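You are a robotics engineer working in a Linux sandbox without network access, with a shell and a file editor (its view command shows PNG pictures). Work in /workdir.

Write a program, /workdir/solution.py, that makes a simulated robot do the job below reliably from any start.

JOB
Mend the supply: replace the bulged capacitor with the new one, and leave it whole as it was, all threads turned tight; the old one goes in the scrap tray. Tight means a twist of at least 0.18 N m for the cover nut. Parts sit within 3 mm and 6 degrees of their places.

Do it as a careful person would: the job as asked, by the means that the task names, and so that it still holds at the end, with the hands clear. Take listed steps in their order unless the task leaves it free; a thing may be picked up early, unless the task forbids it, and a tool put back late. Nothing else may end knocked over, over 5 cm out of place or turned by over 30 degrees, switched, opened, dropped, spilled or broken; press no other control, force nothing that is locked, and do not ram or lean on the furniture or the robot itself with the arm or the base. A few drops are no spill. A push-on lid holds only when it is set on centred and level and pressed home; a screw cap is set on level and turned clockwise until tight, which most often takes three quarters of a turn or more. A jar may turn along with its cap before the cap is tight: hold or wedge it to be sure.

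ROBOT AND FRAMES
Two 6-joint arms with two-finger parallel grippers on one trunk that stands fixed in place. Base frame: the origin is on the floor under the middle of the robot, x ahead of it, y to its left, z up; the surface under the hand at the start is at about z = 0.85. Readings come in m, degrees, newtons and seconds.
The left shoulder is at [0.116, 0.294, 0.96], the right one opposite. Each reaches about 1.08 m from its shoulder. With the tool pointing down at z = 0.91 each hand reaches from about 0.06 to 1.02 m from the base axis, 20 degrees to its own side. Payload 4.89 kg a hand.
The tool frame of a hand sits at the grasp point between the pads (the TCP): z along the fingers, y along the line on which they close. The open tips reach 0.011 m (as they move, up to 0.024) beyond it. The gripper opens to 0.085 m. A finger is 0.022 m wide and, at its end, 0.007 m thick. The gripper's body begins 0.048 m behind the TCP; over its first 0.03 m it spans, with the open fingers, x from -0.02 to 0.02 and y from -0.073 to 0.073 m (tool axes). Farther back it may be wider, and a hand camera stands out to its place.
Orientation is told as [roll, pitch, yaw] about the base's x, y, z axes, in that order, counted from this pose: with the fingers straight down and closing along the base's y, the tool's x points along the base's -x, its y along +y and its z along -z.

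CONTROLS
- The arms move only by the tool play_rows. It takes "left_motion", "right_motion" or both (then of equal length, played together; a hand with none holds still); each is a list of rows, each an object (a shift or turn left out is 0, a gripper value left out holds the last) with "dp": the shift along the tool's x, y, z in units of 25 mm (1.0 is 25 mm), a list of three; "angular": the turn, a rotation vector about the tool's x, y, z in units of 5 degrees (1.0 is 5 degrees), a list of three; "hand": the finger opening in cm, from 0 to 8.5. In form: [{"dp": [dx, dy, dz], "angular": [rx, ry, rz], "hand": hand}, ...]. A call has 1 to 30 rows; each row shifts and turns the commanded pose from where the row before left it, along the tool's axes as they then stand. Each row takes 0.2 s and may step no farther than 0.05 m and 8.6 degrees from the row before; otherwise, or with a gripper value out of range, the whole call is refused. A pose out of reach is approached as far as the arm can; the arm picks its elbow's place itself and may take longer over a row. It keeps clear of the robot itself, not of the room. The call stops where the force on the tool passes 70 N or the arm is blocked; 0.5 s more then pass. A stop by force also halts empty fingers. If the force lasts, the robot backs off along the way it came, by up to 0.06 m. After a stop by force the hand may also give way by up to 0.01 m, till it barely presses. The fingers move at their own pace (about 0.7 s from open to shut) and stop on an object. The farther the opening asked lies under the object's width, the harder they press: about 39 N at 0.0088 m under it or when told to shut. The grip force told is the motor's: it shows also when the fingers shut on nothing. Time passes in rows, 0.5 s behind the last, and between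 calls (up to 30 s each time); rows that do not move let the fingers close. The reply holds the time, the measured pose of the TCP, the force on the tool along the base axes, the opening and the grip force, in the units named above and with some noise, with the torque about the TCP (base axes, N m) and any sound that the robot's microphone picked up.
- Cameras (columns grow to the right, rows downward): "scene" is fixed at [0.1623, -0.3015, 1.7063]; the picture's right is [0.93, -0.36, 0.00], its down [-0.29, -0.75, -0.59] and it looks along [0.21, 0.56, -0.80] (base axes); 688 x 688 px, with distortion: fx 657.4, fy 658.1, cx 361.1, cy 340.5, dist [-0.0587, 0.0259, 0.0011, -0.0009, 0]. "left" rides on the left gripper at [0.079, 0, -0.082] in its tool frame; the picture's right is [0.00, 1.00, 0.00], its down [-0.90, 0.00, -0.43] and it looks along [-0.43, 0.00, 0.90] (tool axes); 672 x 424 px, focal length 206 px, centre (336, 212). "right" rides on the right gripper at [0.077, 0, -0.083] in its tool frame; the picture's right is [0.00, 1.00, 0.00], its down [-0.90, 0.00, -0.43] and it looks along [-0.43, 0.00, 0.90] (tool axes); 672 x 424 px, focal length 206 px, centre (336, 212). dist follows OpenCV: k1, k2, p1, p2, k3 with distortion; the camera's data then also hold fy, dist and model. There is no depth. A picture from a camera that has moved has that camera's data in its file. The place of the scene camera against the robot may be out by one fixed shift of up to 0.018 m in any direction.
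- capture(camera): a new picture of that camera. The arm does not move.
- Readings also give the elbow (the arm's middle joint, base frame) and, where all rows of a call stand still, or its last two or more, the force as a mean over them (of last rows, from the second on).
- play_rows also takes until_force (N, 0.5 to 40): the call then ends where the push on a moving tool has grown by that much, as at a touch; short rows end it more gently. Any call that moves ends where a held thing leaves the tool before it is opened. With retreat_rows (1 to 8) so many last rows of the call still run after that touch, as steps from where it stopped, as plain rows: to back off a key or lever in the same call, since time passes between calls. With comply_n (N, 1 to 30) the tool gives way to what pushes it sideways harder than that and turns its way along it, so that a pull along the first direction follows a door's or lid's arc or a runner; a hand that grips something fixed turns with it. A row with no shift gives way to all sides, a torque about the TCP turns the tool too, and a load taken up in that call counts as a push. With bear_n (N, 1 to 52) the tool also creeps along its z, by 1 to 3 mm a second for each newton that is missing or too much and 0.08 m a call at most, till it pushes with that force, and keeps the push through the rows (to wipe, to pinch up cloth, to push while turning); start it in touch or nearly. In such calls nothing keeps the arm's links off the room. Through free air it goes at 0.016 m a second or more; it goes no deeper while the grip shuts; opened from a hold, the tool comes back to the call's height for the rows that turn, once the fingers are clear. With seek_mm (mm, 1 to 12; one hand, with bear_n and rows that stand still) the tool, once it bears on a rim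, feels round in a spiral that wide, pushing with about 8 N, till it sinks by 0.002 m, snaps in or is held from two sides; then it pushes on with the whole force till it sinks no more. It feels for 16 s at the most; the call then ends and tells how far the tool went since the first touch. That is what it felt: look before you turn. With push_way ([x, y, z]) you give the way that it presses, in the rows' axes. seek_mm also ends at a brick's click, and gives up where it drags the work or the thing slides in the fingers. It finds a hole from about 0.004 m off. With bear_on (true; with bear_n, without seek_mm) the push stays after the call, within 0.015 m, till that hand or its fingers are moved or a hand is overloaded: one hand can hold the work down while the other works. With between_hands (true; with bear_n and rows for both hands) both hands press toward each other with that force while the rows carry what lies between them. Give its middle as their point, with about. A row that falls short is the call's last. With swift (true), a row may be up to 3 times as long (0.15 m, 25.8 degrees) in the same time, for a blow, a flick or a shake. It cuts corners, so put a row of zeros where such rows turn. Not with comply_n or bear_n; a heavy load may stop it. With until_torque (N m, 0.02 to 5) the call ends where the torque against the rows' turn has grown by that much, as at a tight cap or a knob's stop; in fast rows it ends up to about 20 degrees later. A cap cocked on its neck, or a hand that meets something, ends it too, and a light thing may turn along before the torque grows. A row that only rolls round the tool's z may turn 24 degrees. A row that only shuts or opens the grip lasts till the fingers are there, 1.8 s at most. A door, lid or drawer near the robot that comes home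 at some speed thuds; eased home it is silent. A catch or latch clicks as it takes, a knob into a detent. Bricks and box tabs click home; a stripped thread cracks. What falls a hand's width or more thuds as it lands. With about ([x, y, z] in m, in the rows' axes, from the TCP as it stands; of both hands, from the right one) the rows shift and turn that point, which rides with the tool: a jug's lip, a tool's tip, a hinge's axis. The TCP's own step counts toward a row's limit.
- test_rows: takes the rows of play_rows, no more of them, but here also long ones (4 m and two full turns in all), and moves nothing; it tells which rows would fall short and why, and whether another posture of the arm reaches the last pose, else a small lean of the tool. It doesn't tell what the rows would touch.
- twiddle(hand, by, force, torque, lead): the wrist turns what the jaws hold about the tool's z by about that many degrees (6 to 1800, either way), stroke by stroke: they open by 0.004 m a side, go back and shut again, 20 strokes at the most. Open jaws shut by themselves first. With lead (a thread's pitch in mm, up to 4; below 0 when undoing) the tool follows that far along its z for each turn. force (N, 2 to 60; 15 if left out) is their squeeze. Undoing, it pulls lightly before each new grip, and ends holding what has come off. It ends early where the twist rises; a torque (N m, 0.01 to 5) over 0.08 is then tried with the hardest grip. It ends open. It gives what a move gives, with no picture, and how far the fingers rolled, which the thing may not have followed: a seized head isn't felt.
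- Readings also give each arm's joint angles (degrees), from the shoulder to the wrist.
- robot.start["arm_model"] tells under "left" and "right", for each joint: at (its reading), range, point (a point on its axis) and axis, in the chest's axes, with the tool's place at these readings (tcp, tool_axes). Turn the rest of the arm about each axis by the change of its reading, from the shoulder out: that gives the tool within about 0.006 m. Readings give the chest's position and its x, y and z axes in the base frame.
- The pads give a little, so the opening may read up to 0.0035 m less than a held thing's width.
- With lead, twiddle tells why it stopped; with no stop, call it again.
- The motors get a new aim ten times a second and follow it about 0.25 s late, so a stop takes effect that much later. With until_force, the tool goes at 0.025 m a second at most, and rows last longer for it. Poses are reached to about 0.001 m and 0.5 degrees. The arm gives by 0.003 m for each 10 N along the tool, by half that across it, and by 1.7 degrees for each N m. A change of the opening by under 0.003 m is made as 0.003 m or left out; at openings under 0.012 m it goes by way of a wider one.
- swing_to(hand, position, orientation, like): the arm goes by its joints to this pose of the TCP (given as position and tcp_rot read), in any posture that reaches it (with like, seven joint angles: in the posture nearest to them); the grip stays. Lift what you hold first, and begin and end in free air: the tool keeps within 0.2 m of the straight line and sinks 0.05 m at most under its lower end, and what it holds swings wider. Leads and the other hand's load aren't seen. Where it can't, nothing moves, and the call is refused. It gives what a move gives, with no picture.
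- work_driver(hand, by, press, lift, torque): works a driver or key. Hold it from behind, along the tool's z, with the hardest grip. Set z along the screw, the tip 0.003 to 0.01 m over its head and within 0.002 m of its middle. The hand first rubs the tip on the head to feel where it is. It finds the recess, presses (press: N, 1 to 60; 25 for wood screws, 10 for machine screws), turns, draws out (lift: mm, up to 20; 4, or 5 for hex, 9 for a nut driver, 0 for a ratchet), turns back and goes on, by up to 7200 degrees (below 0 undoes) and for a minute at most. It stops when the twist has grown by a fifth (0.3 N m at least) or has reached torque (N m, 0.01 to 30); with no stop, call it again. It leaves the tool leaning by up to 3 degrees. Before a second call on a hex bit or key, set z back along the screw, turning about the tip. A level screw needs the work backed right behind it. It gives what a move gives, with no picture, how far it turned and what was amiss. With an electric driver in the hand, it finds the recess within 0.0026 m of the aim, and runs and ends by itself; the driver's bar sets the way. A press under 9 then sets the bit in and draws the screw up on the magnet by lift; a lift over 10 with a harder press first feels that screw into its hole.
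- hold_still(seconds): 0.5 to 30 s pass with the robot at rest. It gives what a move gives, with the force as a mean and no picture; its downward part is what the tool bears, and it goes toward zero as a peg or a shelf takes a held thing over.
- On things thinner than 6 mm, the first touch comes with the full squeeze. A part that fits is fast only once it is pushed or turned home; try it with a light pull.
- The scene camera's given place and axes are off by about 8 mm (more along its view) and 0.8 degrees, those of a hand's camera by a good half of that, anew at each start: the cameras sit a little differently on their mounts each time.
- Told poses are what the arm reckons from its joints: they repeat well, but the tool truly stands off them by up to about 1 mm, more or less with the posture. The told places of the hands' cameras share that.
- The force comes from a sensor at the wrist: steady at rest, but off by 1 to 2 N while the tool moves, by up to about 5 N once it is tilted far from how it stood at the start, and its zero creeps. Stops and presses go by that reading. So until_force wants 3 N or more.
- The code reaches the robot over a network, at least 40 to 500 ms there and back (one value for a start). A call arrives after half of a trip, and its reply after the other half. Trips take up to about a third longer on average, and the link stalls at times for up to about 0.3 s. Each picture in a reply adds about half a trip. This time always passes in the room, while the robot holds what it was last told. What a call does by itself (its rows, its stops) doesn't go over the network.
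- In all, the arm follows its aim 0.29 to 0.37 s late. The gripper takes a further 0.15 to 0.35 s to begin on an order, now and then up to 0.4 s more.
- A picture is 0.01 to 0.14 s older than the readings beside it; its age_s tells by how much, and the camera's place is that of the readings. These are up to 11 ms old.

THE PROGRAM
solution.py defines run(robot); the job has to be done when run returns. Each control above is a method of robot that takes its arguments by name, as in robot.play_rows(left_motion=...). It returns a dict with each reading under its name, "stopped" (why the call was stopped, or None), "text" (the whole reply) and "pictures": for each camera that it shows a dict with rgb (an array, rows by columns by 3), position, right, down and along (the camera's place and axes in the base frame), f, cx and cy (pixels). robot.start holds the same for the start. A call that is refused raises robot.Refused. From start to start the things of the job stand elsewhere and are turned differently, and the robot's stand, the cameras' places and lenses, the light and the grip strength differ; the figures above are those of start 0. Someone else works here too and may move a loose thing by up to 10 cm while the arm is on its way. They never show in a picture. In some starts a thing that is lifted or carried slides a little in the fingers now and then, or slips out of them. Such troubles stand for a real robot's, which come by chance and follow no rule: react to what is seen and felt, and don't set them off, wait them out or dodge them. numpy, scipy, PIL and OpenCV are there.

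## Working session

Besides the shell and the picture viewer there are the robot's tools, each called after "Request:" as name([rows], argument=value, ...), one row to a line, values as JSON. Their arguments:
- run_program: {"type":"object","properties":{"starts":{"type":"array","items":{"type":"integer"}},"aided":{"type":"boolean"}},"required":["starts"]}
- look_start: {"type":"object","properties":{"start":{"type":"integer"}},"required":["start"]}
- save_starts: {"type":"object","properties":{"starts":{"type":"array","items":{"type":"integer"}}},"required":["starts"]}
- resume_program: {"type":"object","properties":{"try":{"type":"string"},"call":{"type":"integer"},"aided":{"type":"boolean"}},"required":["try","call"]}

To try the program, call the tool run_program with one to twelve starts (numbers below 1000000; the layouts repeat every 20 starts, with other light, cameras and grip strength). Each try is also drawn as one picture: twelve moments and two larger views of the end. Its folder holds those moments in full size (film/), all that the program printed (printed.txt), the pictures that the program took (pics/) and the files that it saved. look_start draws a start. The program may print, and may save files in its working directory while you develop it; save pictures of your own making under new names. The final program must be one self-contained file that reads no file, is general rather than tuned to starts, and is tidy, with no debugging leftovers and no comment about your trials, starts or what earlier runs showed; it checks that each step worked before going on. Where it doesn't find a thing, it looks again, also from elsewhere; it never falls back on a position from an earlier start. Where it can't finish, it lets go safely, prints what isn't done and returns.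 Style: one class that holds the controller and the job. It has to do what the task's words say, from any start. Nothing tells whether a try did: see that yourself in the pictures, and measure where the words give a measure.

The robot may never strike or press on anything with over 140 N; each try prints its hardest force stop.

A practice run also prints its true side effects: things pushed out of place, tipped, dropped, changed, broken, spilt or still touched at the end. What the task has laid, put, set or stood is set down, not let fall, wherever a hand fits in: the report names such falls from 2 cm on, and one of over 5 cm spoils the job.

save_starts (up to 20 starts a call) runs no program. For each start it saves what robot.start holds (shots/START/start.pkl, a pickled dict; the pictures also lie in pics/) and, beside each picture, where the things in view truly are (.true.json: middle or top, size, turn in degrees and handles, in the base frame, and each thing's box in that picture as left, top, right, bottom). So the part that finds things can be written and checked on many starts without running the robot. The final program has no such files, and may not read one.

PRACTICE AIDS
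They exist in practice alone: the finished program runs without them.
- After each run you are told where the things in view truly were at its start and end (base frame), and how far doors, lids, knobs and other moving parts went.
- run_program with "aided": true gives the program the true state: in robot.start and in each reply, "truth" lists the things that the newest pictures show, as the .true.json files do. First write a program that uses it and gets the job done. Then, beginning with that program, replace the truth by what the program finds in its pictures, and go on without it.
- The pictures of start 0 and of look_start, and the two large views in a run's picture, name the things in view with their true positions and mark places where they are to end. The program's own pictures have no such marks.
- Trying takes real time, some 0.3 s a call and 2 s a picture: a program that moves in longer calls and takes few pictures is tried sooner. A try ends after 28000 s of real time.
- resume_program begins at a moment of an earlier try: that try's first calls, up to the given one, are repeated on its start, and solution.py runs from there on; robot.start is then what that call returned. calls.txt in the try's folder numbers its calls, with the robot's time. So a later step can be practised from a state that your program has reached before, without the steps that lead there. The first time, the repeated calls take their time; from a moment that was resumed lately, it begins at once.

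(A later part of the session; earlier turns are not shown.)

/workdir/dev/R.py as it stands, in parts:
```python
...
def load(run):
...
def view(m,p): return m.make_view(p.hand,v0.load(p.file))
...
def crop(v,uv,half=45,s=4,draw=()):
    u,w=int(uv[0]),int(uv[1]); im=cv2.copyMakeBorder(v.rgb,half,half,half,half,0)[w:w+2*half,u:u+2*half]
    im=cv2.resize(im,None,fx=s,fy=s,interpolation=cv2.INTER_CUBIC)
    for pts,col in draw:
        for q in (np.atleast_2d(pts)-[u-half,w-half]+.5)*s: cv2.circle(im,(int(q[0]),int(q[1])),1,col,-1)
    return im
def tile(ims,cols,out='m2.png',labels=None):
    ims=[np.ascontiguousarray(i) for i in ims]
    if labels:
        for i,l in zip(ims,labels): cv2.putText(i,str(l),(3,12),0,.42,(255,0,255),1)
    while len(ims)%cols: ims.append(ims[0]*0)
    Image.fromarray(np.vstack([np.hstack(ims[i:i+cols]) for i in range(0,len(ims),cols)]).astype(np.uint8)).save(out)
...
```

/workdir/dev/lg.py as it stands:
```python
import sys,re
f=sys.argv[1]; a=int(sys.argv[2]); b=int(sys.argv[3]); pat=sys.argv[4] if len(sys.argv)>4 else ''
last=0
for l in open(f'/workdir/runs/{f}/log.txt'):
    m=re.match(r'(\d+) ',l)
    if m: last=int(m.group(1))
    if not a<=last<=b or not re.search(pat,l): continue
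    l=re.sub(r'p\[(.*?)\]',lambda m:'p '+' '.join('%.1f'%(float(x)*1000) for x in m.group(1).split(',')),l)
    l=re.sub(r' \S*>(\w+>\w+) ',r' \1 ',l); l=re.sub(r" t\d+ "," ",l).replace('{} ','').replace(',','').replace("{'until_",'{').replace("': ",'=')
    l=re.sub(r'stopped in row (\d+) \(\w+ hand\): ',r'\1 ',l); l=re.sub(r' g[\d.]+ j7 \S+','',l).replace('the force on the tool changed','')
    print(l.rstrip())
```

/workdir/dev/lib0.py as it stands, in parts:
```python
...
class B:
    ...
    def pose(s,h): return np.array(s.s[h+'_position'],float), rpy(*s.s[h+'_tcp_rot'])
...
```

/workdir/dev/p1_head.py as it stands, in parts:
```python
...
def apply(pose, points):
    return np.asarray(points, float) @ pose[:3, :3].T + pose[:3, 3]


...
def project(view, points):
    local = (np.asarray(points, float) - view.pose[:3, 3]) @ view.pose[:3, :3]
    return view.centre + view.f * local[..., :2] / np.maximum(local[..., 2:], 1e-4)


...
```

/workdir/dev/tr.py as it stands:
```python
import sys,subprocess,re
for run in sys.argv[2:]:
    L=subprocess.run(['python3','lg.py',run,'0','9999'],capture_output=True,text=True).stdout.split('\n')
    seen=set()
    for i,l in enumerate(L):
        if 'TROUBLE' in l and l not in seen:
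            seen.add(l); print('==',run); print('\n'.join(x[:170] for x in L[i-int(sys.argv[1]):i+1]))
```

Request:
run_program(starts=[32,33,35,36,37,38,39,41,42,43], aided=true)

```text
start 32: the program ran to its end; ended at 560 s after 264 calls; force stops 0; side effects: none; picture: runs/025_start32/film.png
truly, at the start (base frame, m): capacitor cover middle [0.416, -0.04, 0.908], turned -90.0 degrees; smoothing capacitor middle [0.416, 0.006, 0.89], turned -90.0 degrees; new capacitor middle [0.515, -0.045, 0.862], turned 94.0 degrees; cover nut middle [0.416, 0.042, 0.928], turned -90.0 degrees; cover nut middle [0.416, -0.122, 0.928], turned -90.0 degrees; scrap tray top [0.434, 0.211, 0.854], turned -99.0 degrees; printer switch middle [0.633, 0.167, 0.913], slid to 0.0 (shut 0.0, open 0.014); print key middle [0.631, 0.235, 0.907], slid to -0.0 (shut 0.0, open 0.002); printer lid middle [0.703, 0.2, 0.908], turned to -0.0 degrees (shut 0.0, open 100.0); tester cover middle [0.614, -0.178, 0.92], turned to -0.0 degrees (shut 0.0, open 100.0); scrap tray middle [0.434, 0.211, 0.863], turned -99.0 degrees; label printer middle [0.661, 0.2, 0.877], turned -90.0 degrees; tester start key middle [0.608, -0.265, 0.902], slid to -0.0 (shut 0.0, open 0.002); 1000 microfarad 16 volt radial capacitor middle [0.62, 0.349, 0.86], turned 16.0 degrees; small foam holder middle [0.372, -0.255, 0.86], turned -66.0 degrees; parts scale tare button middle [0.589, -0.055, 0.869], slid to -0.0 (shut 0.0, open 0.002)
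truly, at the end (base frame, m): capacitor cover middle [0.453, -0.416, 0.862], turned -90.0 degrees; smoothing capacitor middle [0.416, 0.006, 0.89], turned -90.0 degrees; new capacitor middle [0.525, -0.044, 0.863], turned 4.0 degrees; smoothing capacitor middle [0.416, -0.086, 0.89], turned -90.0 degrees; cover nut middle [0.466, -0.276, 0.858], turned -64.0 degrees; cover nut middle [0.459, -0.211, 0.858], turned -43.0 degrees; bulged capacitor middle [0.436, 0.231, 0.867], turned 172.0 degrees; scrap tray top [0.434, 0.212, 0.854], turned -99.0 degrees; parts scale tare button middle [0.589, -0.055, 0.869], slid to -0.0 (shut 0.0, open 0.002); tester cover middle [0.614, -0.178, 0.92], turned to -0.0 degrees (shut 0.0, open 100.0); parts scale middle [0.675, 0.0, 0.859], turned -90.0 degrees; printer switch middle [0.633, 0.167, 0.913], slid to 0.0 (shut 0.0, open 0.014); tester start key middle [0.608, -0.265, 0.902], slid to -0.0 (shut 0.0, open 0.002); small foam holder middle [0.372, -0.255, 0.86], turned -66.0 degrees; scrap tray middle [0.434, 0.212, 0.863], turned -99.0 degrees; capacitor tester middle [0.66, -0.24, 0.9], turned -90.0 degrees
truly, parts that move: printer switch slides from 0 (shut) to 14 (open) mm: 0 at the start, 0 to 0 on the way, 0 at the end; print key slides from 0 (shut) to 2 (open) mm: -0 at the start, -0 to -0 on the way, -0 at the end; printer lid turns from 0 (shut) to 100 (open) degrees: -0 at the start, -0 to -0 on the way, -0 at the end; tester cover turns from 0 (shut) to 100 (open) degrees: -0 at the start, -0 to -0 on the way, -0 at the end; tester start key slides from 0 (shut) to 2 (open) mm: -0 at the start, -0 to -0 on the way, -0 at the end; parts scale tare button slides from 0 (shut) to 2 (open) mm: -0 at the start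, -0 to -0 on the way, -0 at the end; tester switch slides from 0 (shut) to 14 (open) mm: 0 at the start, 0 to 0 on the way, 0 at the end; tester dial turns from 0 (shut) to 120 (open) degrees: 0 at the start, 0 to 0 on the way, 0 at the end
Trouble: something is in the way of the new capacitor
Trouble: something is in the way of the new capacitor
Trouble: something is in the way of the new capacitor
Trouble: something is in the way of the new capacitor
Trouble: something is in the way of the new capacitor
Trouble: something is in the way of the new capacitor
Not done: plug in the new capacitor, press it home, put on the cover, tighten the left nut, tighten the right nut

start 33: the program ran to its end; ended at 716 s after 345 calls; force stops 0; side effects: none; picture: runs/025_start33/film.png
truly, at the start (base frame, m): capacitor cover middle [0.416, -0.04, 0.908], turned -90.0 degrees; smoothing capacitor middle [0.416, 0.006, 0.89], turned -90.0 degrees; new capacitor middle [0.518, -0.165, 0.862], turned -6.0 degrees; smoothing capacitor middle [0.416, -0.086, 0.89], turned -90.0 degrees; cover nut middle [0.416, 0.042, 0.928], turned -90.0 degrees; cover nut middle [0.416, -0.122, 0.928], turned -90.0 degrees; bulged capacitor middle [0.416, -0.04, 0.89], turned -90.0 degrees; scrap tray top [0.427, 0.196, 0.854], turned -91.0 degrees; print key middle [0.631, 0.235, 0.907], slid to -0.0 (shut 0.0, open 0.002); printer switch middle [0.633, 0.167, 0.913], slid to 0.0 (shut 0.0, open 0.014); printer lid middle [0.703, 0.2, 0.908], turned to -0.0 degrees (shut 0.0, open 100.0); tester switch middle [0.605, -0.313, 0.908], slid to 0.0 (shut 0.0, open 0.014); tester dial middle [0.668, -0.275, 0.909], turned to 0.0 degrees (shut 0.0, open 120.0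); tester start key middle [0.608, -0.265, 0.902], slid to -0.0 (shut 0.0, open 0.002); 1000 microfarad 16 volt radial capacitor middle [0.62, 0.349, 0.86], turned 16.0 degrees; label printer middle [0.661, 0.2, 0.877], turned -90.0 degrees
truly, at the end (base frame, m): capacitor cover middle [0.416, -0.041, 0.908], turned -90.0 degrees; smoothing capacitor middle [0.416, 0.006, 0.89], turned -90.0 degrees; new capacitor middle [0.416, -0.04, 0.89], turned -90.0 degrees; smoothing capacitor middle [0.416, -0.086, 0.89], turned -90.0 degrees; cover nut middle [0.416, 0.042, 0.928], turned 104.0 degrees; cover nut middle [0.416, -0.122, 0.928], turned 97.0 degrees; bulged capacitor middle [0.415, 0.211, 0.866], turned -173.0 degrees; scrap tray top [0.427, 0.197, 0.854], turned -91.0 degrees; tester switch middle [0.605, -0.313, 0.908], slid to 0.0 (shut 0.0, open 0.014); 1000 microfarad 16 volt radial capacitor middle [0.62, 0.401, 0.86], turned 0.0 degrees; 1000 microfarad 16 volt radial capacitor middle [0.62, 0.375, 0.86], turned 8.0 degrees; reject tray middle [0.62, 0.375, 0.861], turned -90.0 degrees; lot card middle [0.62, 0.57, 0.85], turned -90.0 degrees; 1000 microfarad 16 volt radial capacitor middle [0.62, 0.349, 0.86], turned 16.0 degrees; tester start key middle [0.608, -0.265, 0.902], slid to -0.0 (shut 0.0, open 0.002); small foam holder middle [0.399, -0.247, 0.86], turned -72.0 degrees
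truly, parts that move: print key slides from 0 (shut) to 2 (open) mm: -0 at the start, -0 to -0 on the way, -0 at the end; printer switch slides from 0 (shut) to 14 (open) mm: 0 at the start, 0 to 0 on the way, 0 at the end; printer lid turns from 0 (shut) to 100 (open) degrees: -0 at the start, -0 to -0 on the way, -0 at the end; tester switch slides from 0 (shut) to 14 (open) mm: 0 at the start, 0 to 0 on the way, 0 at the end; tester dial turns from 0 (shut) to 120 (open) degrees: 0 at the start, 0 to 0 on the way, 0 at the end; tester start key slides from 0 (shut) to 2 (open) mm: -0 at the start, -0 to -0 on the way, -0 at the end; tester cover turns from 0 (shut) to 100 (open) degrees: -0 at the start, -0 to -0 on the way, -0 at the end; parts scale tare button slides from 0 (shut) to 2 (open) mm: -0 at the start, -0 to -0 on the way, -0 at the end
Done.

start 35: the program ran to its end; ended at 722 s after 338 calls; force stops 0; side effects: none; picture: runs/025_start35/film.png
truly, at the start (base frame, m): capacitor cover middle [0.516, -0.04, 0.908], turned -90.0 degrees; smoothing capacitor middle [0.516, 0.006, 0.89], turned -90.0 degrees; new capacitor middle [0.581, -0.241, 0.862], turned -168.0 degrees; smoothing capacitor middle [0.516, -0.086, 0.89], turned -90.0 degrees; cover nut middle [0.516, 0.042, 0.928], turned -90.0 degrees; cover nut middle [0.516, -0.122, 0.928], turned -90.0 degrees; bulged capacitor middle [0.516, -0.04, 0.89], turned -90.0 degrees; scrap tray top [0.505, 0.18, 0.854], turned -12.0 degrees; tester switch middle [0.705, -0.313, 0.908], slid to 0.0 (shut 0.0, open 0.014); tester start key middle [0.708, -0.265, 0.902], slid to -0.0 (shut 0.0, open 0.002); tester cover middle [0.714, -0.178, 0.92], turned to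 -0.0 degrees (shut 0.0, open 100.0); tester dial middle [0.768, -0.275, 0.909], turned to 0.0 degrees (shut 0.0, open 120.0); small foam holder middle [0.476, -0.271, 0.86], turned -78.0 degrees; capacitor tester middle [0.76, -0.24, 0.9], turned -90.0 degrees; scrap tray middle [0.505, 0.18, 0.863], turned -12.0 degrees; print key middle [0.731, 0.235, 0.907], slid to -0.0 (shut 0.0, open 0.002)
truly, at the end (base frame, m): capacitor cover middle [0.516, -0.041, 0.908], turned -90.0 degrees; smoothing capacitor middle [0.516, 0.006, 0.89], turned -90.0 degrees; new capacitor middle [0.517, -0.04, 0.89], turned -90.0 degrees; smoothing capacitor middle [0.516, -0.086, 0.89], turned -90.0 degrees; cover nut middle [0.516, -0.122, 0.928], turned 76.0 degrees; cover nut middle [0.516, 0.042, 0.928], turned 127.0 degrees; bulged capacitor middle [0.486, 0.184, 0.867], turned -101.0 degrees; scrap tray top [0.504, 0.18, 0.854], turned -12.0 degrees; small foam holder middle [0.476, -0.271, 0.86], turned -78.0 degrees; tester switch middle [0.705, -0.313, 0.908], slid to 0.0 (shut 0.0, open 0.014); 1000 microfarad 16 volt radial capacitor middle [0.72, 0.401, 0.86], turned 0.0 degrees; 1000 microfarad 16 volt radial capacitor middle [0.72, 0.375, 0.86], turned 8.0 degrees; reject tray middle [0.72, 0.375, 0.861], turned -90.0 degrees; tester start key middle [0.708, -0.265, 0.902], slid to -0.0 (shut 0.0, open 0.002); 1000 microfarad 16 volt radial capacitor middle [0.72, 0.349, 0.86], turned 16.0 degrees; scrap tray middle [0.504, 0.18, 0.863], turned -12.0 degrees
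truly, parts that move: tester switch slides from 0 (shut) to 14 (open) mm: 0 at the start, 0 to 0 on the way, 0 at the end; tester start key slides from 0 (shut) to 2 (open) mm: -0 at the start, -0 to -0 on the way, -0 at the end; tester cover turns from 0 (shut) to 100 (open) degrees: -0 at the start, -0 to -0 on the way, -0 at the end; tester dial turns from 0 (shut) to 120 (open) degrees: 0 at the start, 0 to 0 on the way, 0 at the end; print key slides from 0 (shut) to 2 (open) mm: -0 at the start, -0 to -0 on the way, -0 at the end; parts scale tare button slides from 0 (shut) to 2 (open) mm: -0 at the start, -0 to -0 on the way, -0 at the end; printer switch slides from 0 (shut) to 14 (open) mm: 0 at the start, 0 to 0 on the way, 0 at the end; printer lid turns from 0 (shut) to 100 (open) degrees: -0 at the start, -0 to -0 on the way, -0 at the end
Trouble: the cover slipped out of the right hand
Trouble: the left nut is no longer where it was
Done.

start 36: the program ran to its end; ended at 729 s after 333 calls; force stops 0; side effects: none; picture: runs/025_start36/film.png
truly, at the start (base frame, m): capacitor cover middle [0.366, 0.01, 0.908], turned -90.0 degrees; smoothing capacitor middle [0.366, 0.056, 0.89], turned -90.0 degrees; new capacitor middle [0.398, -0.164, 0.862], turned 141.0 degrees; smoothing capacitor middle [0.366, -0.036, 0.89], turned -90.0 degrees; cover nut middle [0.366, 0.092, 0.928], turned -90.0 degrees; cover nut middle [0.366, -0.072, 0.928], turned -90.0 degrees; bulged capacitor middle [0.366, 0.01, 0.89], turned -90.0 degrees; scrap tray top [0.39, 0.223, 0.854], turned 64.0 degrees; tester cover middle [0.564, -0.128, 0.92], turned to -0.0 degrees (shut 0.0, open 100.0); tester start key middle [0.558, -0.215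, 0.902], slid to -0.0 (shut 0.0, open 0.002); tester switch middle [0.555, -0.263, 0.908], slid to 0.0 (shut 0.0, open 0.014); tester dial middle [0.618, -0.225, 0.909], turned to 0.0 degrees (shut 0.0, open 120.0); capacitor tester middle [0.61, -0.19, 0.9], turned -90.0 degrees; small foam holder middle [0.428, -0.225, 0.86], turned -124.0 degrees; printer switch middle [0.583, 0.217, 0.913], slid to 0.0 (shut 0.0, open 0.014); print key middle [0.581, 0.285, 0.907], slid to -0.0 (shut 0.0, open 0.002)
truly, at the end (base frame, m): capacitor cover middle [0.366, 0.009, 0.908], turned -90.0 degrees; smoothing capacitor middle [0.366, 0.056, 0.89], turned -90.0 degrees; new capacitor middle [0.366, 0.01, 0.89], turned -90.0 degrees; smoothing capacitor middle [0.366, -0.036, 0.89], turned -90.0 degrees; cover nut middle [0.366, 0.092, 0.928], turned 130.0 degrees; cover nut middle [0.366, -0.072, 0.928], turned 122.0 degrees; bulged capacitor middle [0.382, 0.206, 0.867], turned -26.0 degrees; scrap tray top [0.39, 0.222, 0.854], turned 64.0 degrees; 1000 microfarad 16 volt radial capacitor middle [0.57, 0.451, 0.86], turned 0.0 degrees; 1000 microfarad 16 volt radial capacitor middle [0.57, 0.425, 0.86], turned 8.0 degrees; reject tray middle [0.57, 0.425, 0.861], turned -90.0 degrees; 1000 microfarad 16 volt radial capacitor middle [0.57, 0.399, 0.86], turned 16.0 degrees; print key middle [0.581, 0.285, 0.907], slid to -0.0 (shut 0.0, open 0.002); tester switch middle [0.555, -0.263, 0.908], slid to 0.0 (shut 0.0, open 0.014); rubber stamp middle [0.69, 0.55, 0.889], turned -90.0 degrees; weighing tray middle [0.675, 0.425, 0.861], turned -90.0 degrees
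truly, parts that move: tester cover turns from 0 (shut) to 100 (open) degrees: -0 at the start, -0 to -0 on the way, -0 at the end; tester start key slides from 0 (shut) to 2 (open) mm: -0 at the start, -0 to -0 on the way, -0 at the end; tester switch slides from 0 (shut) to 14 (open) mm: 0 at the start, 0 to 0 on the way, 0 at the end; tester dial turns from 0 (shut) to 120 (open) degrees: 0 at the start, 0 to 0 on the way, 0 at the end; printer switch slides from 0 (shut) to 14 (open) mm: 0 at the start, 0 to 0 on the way, 0 at the end; print key slides from 0 (shut) to 2 (open) mm: -0 at the start, -0 to -0 on the way, -0 at the end; parts scale tare button slides from 0 (shut) to 2 (open) mm: -0 at the start, -0 to -0 on the way, -0 at the end; printer lid turns from 0 (shut) to 100 (open) degrees: -0 at the start, -0 to -0 on the way, -0 at the end
Trouble: the new capacitor is no longer where it was
Done.

start 37: the program ran to its end; ended at 703 s after 315 calls; force stops 0; side effects: none; picture: runs/025_start37/film.png
truly, at the start (base frame, m): capacitor cover middle [0.366, 0.01, 0.908], turned -90.0 degrees; smoothing capacitor middle [0.366, 0.056, 0.89], turned -90.0 degrees; new capacitor middle [0.324, -0.248, 0.862], turned 24.0 degrees; smoothing capacitor middle [0.366, -0.036, 0.89], turned -90.0 degrees; cover nut middle [0.366, 0.092, 0.928], turned -90.0 degrees; cover nut middle [0.366, -0.072, 0.928], turned -90.0 degrees; bulged capacitor middle [0.366, 0.01, 0.89], turned -90.0 degrees; scrap tray top [0.424, 0.227, 0.854], turned -115.0 degrees; printer lid middle [0.653, 0.25, 0.908], turned to -0.0 degrees (shut 0.0, open 100.0); print key middle [0.581, 0.285, 0.907], slid to -0.0 (shut 0.0, open 0.002); printer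 switch middle [0.583, 0.217, 0.913], slid to 0.0 (shut 0.0, open 0.014); tester cover middle [0.564, -0.128, 0.92], turned to -0.0 degrees (shut 0.0, open 100.0); label printer middle [0.611, 0.25, 0.877], turned -90.0 degrees; tester start key middle [0.558, -0.215, 0.902], slid to -0.0 (shut 0.0, open 0.002); tester switch middle [0.555, -0.263, 0.908], slid to 0.0 (shut 0.0, open 0.014); tester dial middle [0.618, -0.225, 0.909], turned to 0.0 degrees (shut 0.0, open 120.0)
truly, at the end (base frame, m): capacitor cover middle [0.366, 0.01, 0.908], turned -90.0 degrees; smoothing capacitor middle [0.366, 0.056, 0.89], turned -90.0 degrees; new capacitor middle [0.367, 0.01, 0.89], turned -90.0 degrees; smoothing capacitor middle [0.366, -0.036, 0.89], turned -90.0 degrees; cover nut middle [0.366, 0.092, 0.928], turned 108.0 degrees; cover nut middle [0.366, -0.072, 0.928], turned 119.0 degrees; bulged capacitor middle [0.433, 0.246, 0.867], turned 155.0 degrees; scrap tray top [0.425, 0.227, 0.854], turned -115.0 degrees; 1000 microfarad 16 volt radial capacitor middle [0.57, 0.451, 0.86], turned 0.0 degrees; 1000 microfarad 16 volt radial capacitor middle [0.57, 0.425, 0.86], turned 8.0 degrees; reject tray middle [0.57, 0.425, 0.861], turned -90.0 degrees; 1000 microfarad 16 volt radial capacitor middle [0.57, 0.399, 0.86], turned 16.0 degrees; print key middle [0.581, 0.285, 0.907], slid to -0.0 (shut 0.0, open 0.002); tester switch middle [0.555, -0.263, 0.908], slid to 0.0 (shut 0.0, open 0.014); rubber stamp middle [0.69, 0.55, 0.889], turned -90.0 degrees; weighing tray middle [0.675, 0.425, 0.861], turned -90.0 degrees
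truly, parts that move: printer lid turns from 0 (shut) to 100 (open) degrees: -0 at the start, -0 to -0 on the way, -0 at the end; print key slides from 0 (shut) to 2 (open) mm: -0 at the start, -0 to -0 on the way, -0 at the end; printer switch slides from 0 (shut) to 14 (open) mm: 0 at the start, 0 to 0 on the way, 0 at the end; tester cover turns from 0 (shut) to 100 (open) degrees: -0 at the start, -0 to -0 on the way, -0 at the end; tester start key slides from 0 (shut) to 2 (open) mm: -0 at the start, -0 to -0 on the way, -0 at the end; tester switch slides from 0 (shut) to 14 (open) mm: 0 at the start, 0 to 0 on the way, 0 at the end; tester dial turns from 0 (shut) to 120 (open) degrees: 0 at the start, 0 to 0 on the way, 0 at the end; parts scale tare button slides from 0 (shut) to 2 (open) mm: -0 at the start, -0 to -0 on the way, -0 at the end
Done.

start 38: the program ran to its end; ended at 852 s after 344 calls; force stops 0; side effects: none; picture: runs/025_start38/film.png
truly, at the start (base frame, m): capacitor cover middle [0.416, -0.04, 0.908], turned -90.0 degrees; smoothing capacitor middle [0.416, 0.006, 0.89], turned -90.0 degrees; new capacitor middle [0.528, -0.177, 0.862], turned -150.0 degrees; smoothing capacitor middle [0.416, -0.086, 0.89], turned -90.0 degrees; cover nut middle [0.416, 0.042, 0.928], turned -90.0 degrees; cover nut middle [0.416, -0.122, 0.928], turned -90.0 degrees; bulged capacitor middle [0.416, -0.04, 0.89], turned -90.0 degrees; scrap tray top [0.41, 0.17, 0.854], turned -69.0 degrees; print key middle [0.631, 0.235, 0.907], slid to -0.0 (shut 0.0, open 0.002); printer switch middle [0.633, 0.167, 0.913], slid to 0.0 (shut 0.0, open 0.014); tester cover middle [0.614, -0.178, 0.92], turned to -0.0 degrees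 (shut 0.0, open 100.0); tester start key middle [0.608, -0.265, 0.902], slid to -0.0 (shut 0.0, open 0.002); tester switch middle [0.605, -0.313, 0.908], slid to 0.0 (shut 0.0, open 0.014); printer lid middle [0.703, 0.2, 0.908], turned to -0.0 degrees (shut 0.0, open 100.0); scrap tray middle [0.41, 0.17, 0.863], turned -69.0 degrees; label printer middle [0.661, 0.2, 0.877], turned -90.0 degrees
truly, at the end (base frame, m): capacitor cover middle [0.417, -0.04, 0.908], turned -90.0 degrees; smoothing capacitor middle [0.416, 0.006, 0.89], turned -90.0 degrees; new capacitor middle [0.416, -0.04, 0.89], turned -90.0 degrees; smoothing capacitor middle [0.416, -0.086, 0.89], turned -90.0 degrees; cover nut middle [0.416, 0.042, 0.928], turned 112.0 degrees; cover nut middle [0.416, -0.122, 0.928], turned 99.0 degrees; bulged capacitor middle [0.409, 0.17, 0.877], turned -70.0 degrees; scrap tray top [0.41, 0.17, 0.854], turned -69.0 degrees; tester switch middle [0.605, -0.313, 0.908], slid to 0.0 (shut 0.0, open 0.014); 1000 microfarad 16 volt radial capacitor middle [0.62, 0.401, 0.86], turned 0.0 degrees; 1000 microfarad 16 volt radial capacitor middle [0.62, 0.375, 0.86], turned 8.0 degrees; reject tray middle [0.62, 0.375, 0.861], turned -90.0 degrees; 1000 microfarad 16 volt radial capacitor middle [0.62, 0.349, 0.86], turned 16.0 degrees; tester start key middle [0.608, -0.265, 0.902], slid to -0.0 (shut 0.0, open 0.002); tester dial middle [0.668, -0.275, 0.909], turned to 0.0 degrees (shut 0.0, open 120.0); print key middle [0.631, 0.235, 0.907], slid to -0.0 (shut 0.0, open 0.002)
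truly, parts that move: print key slides from 0 (shut) to 2 (open) mm: -0 at the start, -0 to -0 on the way, -0 at the end; printer switch slides from 0 (shut) to 14 (open) mm: 0 at the start, 0 to 0 on the way, 0 at the end; tester cover turns from 0 (shut) to 100 (open) degrees: -0 at the start, -0 to -0 on the way, -0 at the end; tester start key slides from 0 (shut) to 2 (open) mm: -0 at the start, -0 to -0 on the way, -0 at the end; tester switch slides from 0 (shut) to 14 (open) mm: 0 at the start, 0 to 0 on the way, 0 at the end; printer lid turns from 0 (shut) to 100 (open) degrees: -0 at the start, -0 to -0 on the way, -0 at the end; tester dial turns from 0 (shut) to 120 (open) degrees: 0 at the start, 0 to 0 on the way, 0 at the end; parts scale tare button slides from 0 (shut) to 2 (open) mm: -0 at the start, -0 to -0 on the way, -0 at the end
Done.

start 39: the program ran to its end; ended at 681 s after 312 calls; force stops 0; side effects: none; picture: runs/025_start39/film.png
truly, at the start (base frame, m): capacitor cover middle [0.316, 0.06, 0.908], turned -90.0 degrees; smoothing capacitor middle [0.316, 0.106, 0.89], turned -90.0 degrees; new capacitor middle [0.246, -0.198, 0.862], turned -110.0 degrees; smoothing capacitor middle [0.316, 0.014, 0.89], turned -90.0 degrees; cover nut middle [0.316, 0.142, 0.928], turned -90.0 degrees; cover nut middle [0.316, -0.022, 0.928], turned -90.0 degrees; bulged capacitor middle [0.316, 0.06, 0.89], turned -90.0 degrees; scrap tray top [0.323, 0.242, 0.854], turned -18.0 degrees; tester cover middle [0.514, -0.078, 0.92], turned to -0.0 degrees (shut 0.0, open 100.0); printer switch middle [0.533, 0.267, 0.913], slid to 0.0 (shut 0.0, open 0.014); print key middle [0.531, 0.335, 0.907], slid to -0.0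 (shut 0.0, open 0.002); printer lid middle [0.603, 0.3, 0.908], turned to -0.0 degrees (shut 0.0, open 100.0); tester start key middle [0.508, -0.165, 0.902], slid to -0.0 (shut 0.0, open 0.002); label roll middle [0.606, 0.3, 0.885], turned -90.0 degrees; label printer middle [0.561, 0.3, 0.877], turned -90.0 degrees; tester dial middle [0.568, -0.175, 0.909], turned to 0.0 degrees (shut 0.0, open 120.0)
truly, at the end (base frame, m): capacitor cover middle [0.316, 0.06, 0.908], turned -90.0 degrees; smoothing capacitor middle [0.316, 0.106, 0.89], turned -90.0 degrees; new capacitor middle [0.316, 0.06, 0.89], turned -90.0 degrees; smoothing capacitor middle [0.316, 0.014, 0.89], turned -90.0 degrees; cover nut middle [0.316, 0.142, 0.928], turned 135.0 degrees; cover nut middle [0.316, -0.022, 0.928], turned 132.0 degrees; bulged capacitor middle [0.306, 0.247, 0.867], turned 72.0 degrees; scrap tray top [0.322, 0.242, 0.854], turned -18.0 degrees; print key middle [0.531, 0.335, 0.907], slid to -0.0 (shut 0.0, open 0.002); 1000 microfarad 16 volt radial capacitor middle [0.52, 0.475, 0.86], turned 8.0 degrees; 1000 microfarad 16 volt radial capacitor middle [0.52, 0.501, 0.86], turned 0.0 degrees; 1000 microfarad 16 volt radial capacitor middle [0.52, 0.449, 0.86], turned 16.0 degrees; reject tray middle [0.52, 0.475, 0.861], turned -90.0 degrees; printer switch middle [0.533, 0.267, 0.913], slid to 0.0 (shut 0.0, open 0.014); printer lid middle [0.603, 0.3, 0.908], turned to -0.0 degrees (shut 0.0, open 100.0); weighing tray middle [0.625, 0.475, 0.861], turned -90.0 degrees
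truly, parts that move: tester cover turns from 0 (shut) to 100 (open) degrees: -0 at the start, -0 to -0 on the way, -0 at the end; printer switch slides from 0 (shut) to 14 (open) mm: 0 at the start, 0 to 0 on the way, 0 at the end; print key slides from 0 (shut) to 2 (open) mm: -0 at the start, -0 to -0 on the way, -0 at the end; printer lid turns from 0 (shut) to 100 (open) degrees: -0 at the start, -0 to -0 on the way, -0 at the end; tester start key slides from 0 (shut) to 2 (open) mm: -0 at the start, -0 to -0 on the way, -0 at the end; tester dial turns from 0 (shut) to 120 (open) degrees: 0 at the start, 0 to 0 on the way, 0 at the end; tester switch slides from 0 (shut) to 14 (open) mm: 0 at the start, 0 to 0 on the way, 0 at the end; parts scale tare button slides from 0 (shut) to 2 (open) mm: -0 at the start, -0 to -0 on the way, -0 at the end
Done.

start 41: the program ran to its end; ended at 682 s after 317 calls; force stops 0; side effects: none; picture: runs/025_start41/film.png
truly, at the start (base frame, m): capacitor cover middle [0.416, -0.04, 0.908], turned -90.0 degrees; smoothing capacitor middle [0.416, 0.006, 0.89], turned -90.0 degrees; new capacitor middle [0.329, -0.119, 0.862], turned -139.0 degrees; smoothing capacitor middle [0.416, -0.086, 0.89], turned -90.0 degrees; cover nut middle [0.416, 0.042, 0.928], turned -90.0 degrees; cover nut middle [0.416, -0.122, 0.928], turned -90.0 degrees; bulged capacitor middle [0.416, -0.04, 0.89], turned -90.0 degrees; scrap tray top [0.489, 0.191, 0.854], turned -111.0 degrees; tester cover middle [0.614, -0.178, 0.92], turned to -0.0 degrees (shut 0.0, open 100.0); tester switch middle [0.605, -0.313, 0.908], slid to 0.0 (shut 0.0, open 0.014); tester start key middle [0.608, -0.265, 0.902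], slid to -0.0 (shut 0.0, open 0.002); tester dial middle [0.668, -0.275, 0.909], turned to 0.0 degrees (shut 0.0, open 120.0); small foam holder middle [0.497, -0.226, 0.86], turned -96.0 degrees; capacitor tester middle [0.66, -0.24, 0.9], turned -90.0 degrees; print key middle [0.631, 0.235, 0.907], slid to -0.0 (shut 0.0, open 0.002); printer switch middle [0.633, 0.167, 0.913], slid to 0.0 (shut 0.0, open 0.014)
truly, at the end (base frame, m): capacitor cover middle [0.417, -0.04, 0.908], turned -90.0 degrees; smoothing capacitor middle [0.416, 0.006, 0.89], turned -90.0 degrees; new capacitor middle [0.416, -0.04, 0.89], turned -90.0 degrees; smoothing capacitor middle [0.416, -0.086, 0.89], turned -90.0 degrees; cover nut middle [0.416, 0.042, 0.928], turned 117.0 degrees; cover nut middle [0.416, -0.122, 0.928], turned 114.0 degrees; bulged capacitor middle [0.481, 0.174, 0.867], turned 158.0 degrees; scrap tray top [0.488, 0.19, 0.854], turned -111.0 degrees; tester switch middle [0.605, -0.313, 0.908], slid to 0.0 (shut 0.0, open 0.014); 1000 microfarad 16 volt radial capacitor middle [0.62, 0.401, 0.86], turned 0.0 degrees; 1000 microfarad 16 volt radial capacitor middle [0.62, 0.375, 0.86], turned 8.0 degrees; reject tray middle [0.62, 0.375, 0.861], turned -90.0 degrees; 1000 microfarad 16 volt radial capacitor middle [0.62, 0.349, 0.86], turned 16.0 degrees; tester start key middle [0.608, -0.265, 0.902], slid to -0.0 (shut 0.0, open 0.002); tester dial middle [0.668, -0.275, 0.909], turned to 0.0 degrees (shut 0.0, open 120.0); small foam holder middle [0.497, -0.226, 0.86], turned -96.0 degrees
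truly, parts that move: tester cover turns from 0 (shut) to 100 (open) degrees: -0 at the start, -0 to -0 on the way, -0 at the end; tester switch slides from 0 (shut) to 14 (open) mm: 0 at the start, 0 to 0 on the way, 0 at the end; tester start key slides from 0 (shut) to 2 (open) mm: -0 at the start, -0 to -0 on the way, -0 at the end; tester dial turns from 0 (shut) to 120 (open) degrees: 0 at the start, 0 to 0 on the way, 0 at the end; print key slides from 0 (shut) to 2 (open) mm: -0 at the start, -0 to -0 on the way, -0 at the end; printer switch slides from 0 (shut) to 14 (open) mm: 0 at the start, 0 to 0 on the way, 0 at the end; parts scale tare button slides from 0 (shut) to 2 (open) mm: -0 at the start, -0 to -0 on the way, -0 at the end; printer lid turns from 0 (shut) to 100 (open) degrees: -0 at the start, -0 to -0 on the way, -0 at the end
Done.

start 42: the program ran to its end; ended at 776 s after 314 calls; force stops 0; side effects: none; picture: runs/025_start42/film.png
truly, at the start (base frame, m): capacitor cover middle [0.416, 0.06, 0.908], turned -90.0 degrees; smoothing capacitor middle [0.416, 0.106, 0.89], turned -90.0 degrees; new capacitor middle [0.498, -0.141, 0.862], turned -98.0 degrees; smoothing capacitor middle [0.416, 0.014, 0.89], turned -90.0 degrees; cover nut middle [0.416, 0.142, 0.928], turned -90.0 degrees; cover nut middle [0.416, -0.022, 0.928], turned -90.0 degrees; bulged capacitor middle [0.416, 0.06, 0.89], turned -90.0 degrees; scrap tray top [0.432, 0.282, 0.854], turned -66.0 degrees; printer switch middle [0.633, 0.267, 0.913], slid to 0.0 (shut 0.0, open 0.014); print key middle [0.631, 0.335, 0.907], slid to -0.0 (shut 0.0, open 0.002); scrap tray middle [0.432, 0.282, 0.863], turned -66.0 degrees;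 small foam holder middle [0.443, -0.15, 0.86], turned -71.0 degrees; tester cover middle [0.614, -0.078, 0.92], turned to -0.0 degrees (shut 0.0, open 100.0); printer lid middle [0.703, 0.3, 0.908], turned to -0.0 degrees (shut 0.0, open 100.0); label printer middle [0.661, 0.3, 0.877], turned -90.0 degrees; tester start key middle [0.608, -0.165, 0.902], slid to -0.0 (shut 0.0, open 0.002)
truly, at the end (base frame, m): capacitor cover middle [0.416, 0.061, 0.908], turned -90.0 degrees; smoothing capacitor middle [0.416, 0.106, 0.89], turned -90.0 degrees; new capacitor middle [0.416, 0.06, 0.889], turned -90.0 degrees; smoothing capacitor middle [0.416, 0.014, 0.89], turned -90.0 degrees; cover nut middle [0.416, 0.142, 0.928], turned 124.0 degrees; cover nut middle [0.416, -0.022, 0.928], turned 103.0 degrees; bulged capacitor middle [0.425, 0.298, 0.867], turned 23.0 degrees; scrap tray top [0.432, 0.283, 0.854], turned -66.0 degrees; 1000 microfarad 16 volt radial capacitor middle [0.62, 0.475, 0.86], turned 8.0 degrees; print key middle [0.631, 0.335, 0.907], slid to -0.0 (shut 0.0, open 0.002); 1000 microfarad 16 volt radial capacitor middle [0.62, 0.501, 0.86], turned 0.0 degrees; 1000 microfarad 16 volt radial capacitor middle [0.62, 0.449, 0.86], turned 16.0 degrees; reject tray middle [0.62, 0.475, 0.861], turned -90.0 degrees; scrap tray middle [0.432, 0.283, 0.863], turned -66.0 degrees; printer switch middle [0.633, 0.267, 0.913], slid to 0.0 (shut 0.0, open 0.014); tester switch middle [0.605, -0.213, 0.908], slid to 0.0 (shut 0.0, open 0.014)
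truly, parts that move: printer switch slides from 0 (shut) to 14 (open) mm: 0 at the start, 0 to 0 on the way, 0 at the end; print key slides from 0 (shut) to 2 (open) mm: -0 at the start, -0 to -0 on the way, -0 at the end; tester cover turns from 0 (shut) to 100 (open) degrees: -0 at the start, -0 to -0 on the way, -0 at the end; printer lid turns from 0 (shut) to 100 (open) degrees: -0 at the start, -0 to -0 on the way, -0 at the end; tester start key slides from 0 (shut) to 2 (open) mm: -0 at the start, -0 to -0 on the way, -0 at the end; tester switch slides from 0 (shut) to 14 (open) mm: 0 at the start, 0 to 0 on the way, 0 at the end; parts scale tare button slides from 0 (shut) to 2 (open) mm: -0 at the start, -0 to -0 on the way, -0 at the end; tester dial turns from 0 (shut) to 120 (open) degrees: 0 at the start, 0 to 0 on the way, 0 at the end
Done.

start 43: the program ran to its end; ended at 719 s after 320 calls; force stops 0; side effects: none; picture: runs/025_start43/film.png
truly, at the start (base frame, m): capacitor cover middle [0.466, -0.04, 0.908], turned -90.0 degrees; smoothing capacitor middle [0.466, 0.006, 0.89], turned -90.0 degrees; new capacitor middle [0.391, -0.075, 0.862], turned -80.0 degrees; cover nut middle [0.466, 0.042, 0.928], turned -90.0 degrees; cover nut middle [0.466, -0.122, 0.928], turned -90.0 degrees; scrap tray top [0.513, 0.139, 0.854], turned -6.0 degrees; tester cover middle [0.664, -0.178, 0.92], turned to -0.0 degrees (shut 0.0, open 100.0); tester start key middle [0.658, -0.265, 0.902], slid to -0.0 (shut 0.0, open 0.002); small foam holder middle [0.489, -0.254, 0.86], turned -79.0 degrees; tester switch middle [0.655, -0.313, 0.908], slid to 0.0 (shut 0.0, open 0.014); tester dial middle [0.718, -0.275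, 0.909], turned to 0.0 degrees (shut 0.0, open 120.0); printer switch middle [0.683, 0.167, 0.913], slid to 0.0 (shut 0.0, open 0.014); capacitor tester middle [0.71, -0.24, 0.9], turned -90.0 degrees; print key middle [0.681, 0.235, 0.907], slid to -0.0 (shut 0.0, open 0.002); parts scale tare button middle [0.639, -0.055, 0.869], slid to -0.0 (shut 0.0, open 0.002); scrap tray middle [0.513, 0.139, 0.863], turned -6.0 degrees
truly, at the end (base frame, m): capacitor cover middle [0.466, -0.04, 0.908], turned -90.0 degrees; smoothing capacitor middle [0.466, 0.006, 0.89], turned -90.0 degrees; new capacitor middle [0.466, -0.04, 0.89], turned -90.0 degrees; smoothing capacitor middle [0.466, -0.086, 0.89], turned -90.0 degrees; cover nut middle [0.466, 0.042, 0.928], turned 105.0 degrees; cover nut middle [0.466, -0.122, 0.928], turned 97.0 degrees; bulged capacitor middle [0.533, 0.15, 0.867], turned -87.0 degrees; scrap tray top [0.514, 0.139, 0.854], turned -6.0 degrees; tester switch middle [0.655, -0.313, 0.908], slid to 0.0 (shut 0.0, open 0.014); small foam holder middle [0.489, -0.254, 0.86], turned -79.0 degrees; 1000 microfarad 16 volt radial capacitor middle [0.67, 0.401, 0.86], turned 0.0 degrees; 1000 microfarad 16 volt radial capacitor middle [0.67, 0.375, 0.86], turned 8.0 degrees; reject tray middle [0.67, 0.375, 0.861], turned -90.0 degrees; 1000 microfarad 16 volt radial capacitor middle [0.67, 0.349, 0.86], turned 16.0 degrees; tester start key middle [0.658, -0.265, 0.902], slid to -0.0 (shut 0.0, open 0.002); tester dial middle [0.718, -0.275, 0.909], turned to 0.0 degrees (shut 0.0, open 120.0)
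truly, parts that move: tester cover turns from 0 (shut) to 100 (open) degrees: -0 at the start, -0 to -0 on the way, -0 at the end; tester start key slides from 0 (shut) to 2 (open) mm: -0 at the start, -0 to -0 on the way, -0 at the end; tester switch slides from 0 (shut) to 14 (open) mm: 0 at the start, 0 to 0 on the way, 0 at the end; tester dial turns from 0 (shut) to 120 (open) degrees: 0 at the start, 0 to 0 on the way, 0 at the end; printer switch slides from 0 (shut) to 14 (open) mm: 0 at the start, 0 to 0 on the way, 0 at the end; print key slides from 0 (shut) to 2 (open) mm: -0 at the start, -0 to -0 on the way, -0 at the end; parts scale tare button slides from 0 (shut) to 2 (open) mm: -0 at the start, -0 to -0 on the way, -0 at the end; printer lid turns from 0 (shut) to 100 (open) degrees: -0 at the start, -0 to -0 on the way, -0 at the end
Done.
```

```bash
cd /workdir/dev
python3 tr.py 16 025_start32 | cut -c1-140; python3 tr.py 3 025_start35 | cut -c1-140;  python3 - <<'E'
from R import *
m,P=load('025_start32')
ims=[]
Q=[p for p in P if 'pick_new' in p.where]
for p in Q[1:5]:
    v=view(m,p); ims.append(crop(v,project(v,[.515,-.045,.862]),80,2))
tile(ims,4)
E
```

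```text
== 025_start32
173 r travel>move p 602.5 -42.2 985.5 r[0.2 0.2 3.9] F[0.0 -0.8 0.0] M[0.1 0.02 0.03] w0.0853
174 PIC right attempt>plug_in_new>pick_new>locate_new>look_down_on>look
175 r travel>move p 610.0 -162.7 986.6 r[0.3 0.1 3.8] F[-0.3 -0.5 -0.7] M[0.04 -0.02 0.01] w0.0853
176 PIC right attempt>plug_in_new>pick_new>locate_new>look_down_on>look
177 r travel>move p 594.5 77.6 984.6 r[-0.1 0.2 3.8] F[0.2 -1.5 -0.5] M[0.18 0.03 0.01] w0.0853
178 PIC right attempt>plug_in_new>pick_new>locate_new>look_down_on>look
NOTE blue [-0.032   0.3042]
NOTE across -0.0119 0.0112
NOTE gaps [0.0165 0.0325] [ 0.5267 -0.0476  0.8635] 93.814
NOTE lean -20.0 0.0033
179 r pick_new>move p 505.0 -37.5 990.8 r[20.1 -0.3 -86.1] F[-0.2 -2.0 -1.0] M[0.25 -0.06 0.14] w0.0316
180 r pick_new>move p 505.7 -37.3 920.8 r[20.0 -0.4 -86.1] F[-0.2 -1.7 -0.5] M[0.21 -0.08 0.15] w0.0316
181 PIC right attempt>plug_in_new>pick_new>look
NOTE hover blue 0.28875622
182 r pick_new>feel {force=4.0} p 512.3 -36.2 902.7 r[20.0 -0.3 -86.1] F[0.1 -2.0 -0.8] M[0.24 -0.05 0.15] w0.0316 STOP 12 the force on the 
NOTE blocked 0.0199
NOTE TROUBLE something is in the way of the new capacitor
== 025_start35
209 PIC right attempt>put_on_cover>grip_cover>look
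210 r grasp>fingers p 623.0 -479.7 876.6 r[0.0 -0.1 90.2] F[0.2 1.1 0.0] M[-0.16 0.0 0.01] w0.044
211 r rise>move p 623.2 -480.0 971.5 r[-0.1 -0.1 90.1] F[-0.2 1.4 -0.5] M[-0.19 -0.04 -0.01] w0.0332 STOP 5 the held thing left the tool;
NOTE TROUBLE the cover slipped out of the right hand
== 025_start35
236 r fetch_nut>move p 535.5 -361.3 911.8 r[0.2 0.1 -0.1] F[-0.2 0.5 -0.2] M[-0.06 -0.04 0.0] w0.04
237 r reach>feel {force=4.0} p 536.1 -361.5 877.3 r[-0.1 -0.2 -0.1] F[0.2 1.5 0.0] M[-0.21 0.02 0.0] w0.04
238 PIC right attempt>put_on_nut>fetch_nut>look
NOTE TROUBLE the left nut is no longer where it was
```

View /workdir/dev/m2.png

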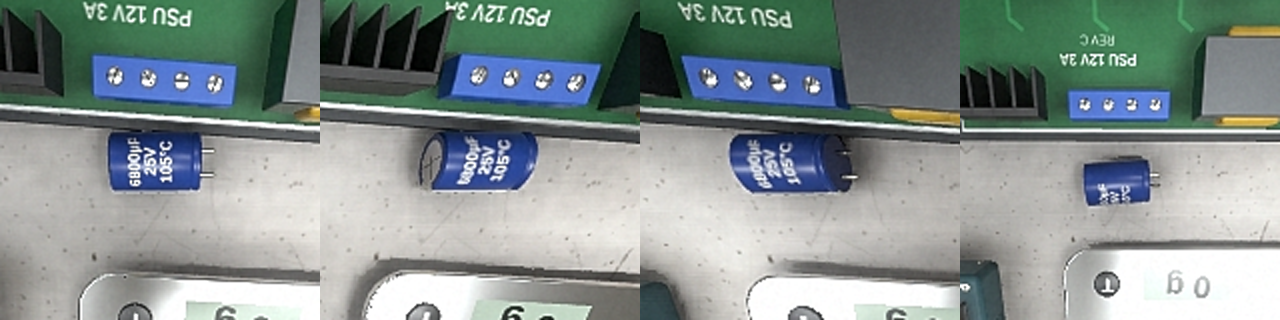

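```bash
cd /workdir/dev; python3 - <<'E'
from R import *
m,P=load('025_start32')
ims=[]
def box(x0,x1,y0,y1,h):
    t=np.linspace(0,1,25)
    return np.r_[np.c_[x0+(x1-x0)*t,0*t+y0,0*t+h],np.c_[x0+(x1-x0)*t,0*t+y1,0*t+h],np.c_[0*t+x0,y0+(y1-y0)*t,0*t+h],np.c_[0*t+x1,y0+(y1-y0)*t,0*t+h]]-[0,0,.07]
Q=[p for p in P if 'find_socket' in p.where]+[p for p in P if 'pick_new' in p.where][2:4]
# triangulate by sweeping the height of the transformer's and sink's tops
for p in Q:
    v=view(m,p); S=m.supply[p.hand]
    ims.append(crop(v,project(v,apply(S,(.05,0,-.04))),125,2,[(project(v,apply(S,box(.042,.076,.035,.088,.05))),(255,0,0)),(project(v,apply(S,box(.052,.076,-.092,-.044,.04))),(255,255,0))]))
tile(ims,3)
E
```

```text
(no output)
```

View /workdir/dev/m2.png

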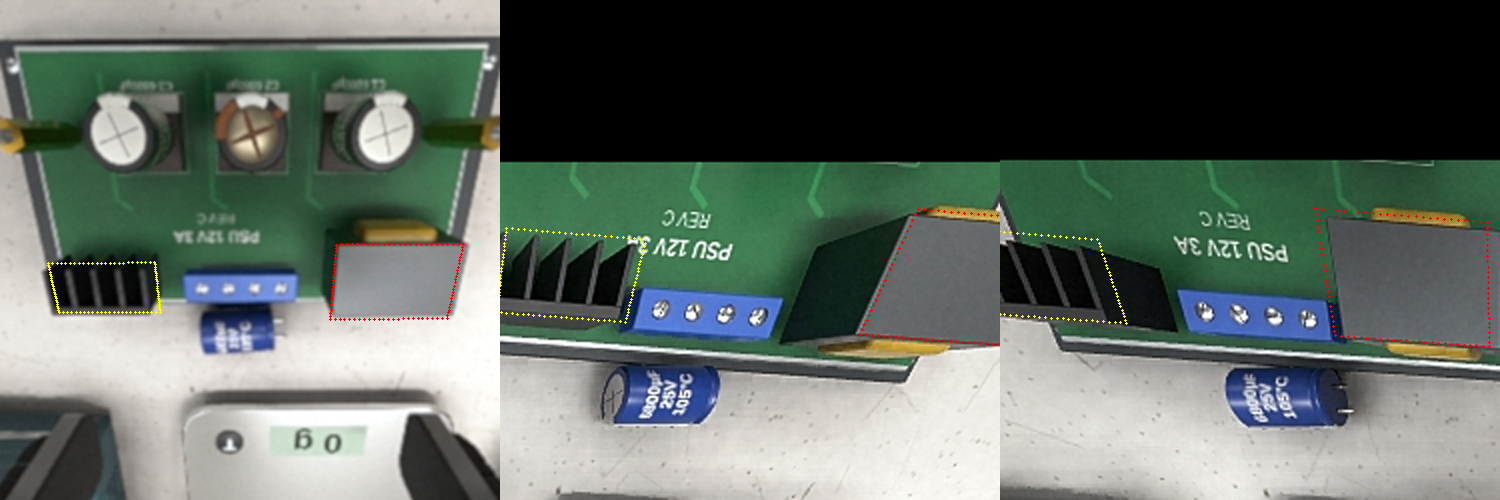

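```bash
cd /workdir/dev
python3 - <<'E'
from R import *
m,P=load('024_start30')
ims=[]
for p in [p for p in P if 240<p.n<325 and p.hand=='right']:
    v=view(m,p); c=np.array([.372,-.209,.863]); d=v.pose[:3,3]-c; uv=project(v,c)
    if np.linalg.norm(d)<.42 and 30<uv[0]<640 and 20<uv[1]<260 and len(ims)<8:
        h=int(5.5/np.linalg.norm(d)); ims.append(cv2.resize(np.clip(crop(v,uv,h,8)*2.0,0,255).astype(np.uint8),(180,180))); print(p.n,d)
tile(ims,8)
E
```

```text
248 [0.07 0.32 0.21]
250 [ 0.01 -0.02  0.27]
252 [0.01 0.04 0.21]
255 [-0.06  0.    0.1 ]
259 [0.07 0.32 0.2 ]
295 [0.07 0.14 0.21]
297 [0.01 0.04 0.27]
299 [-0.02 -0.03  0.35]
```

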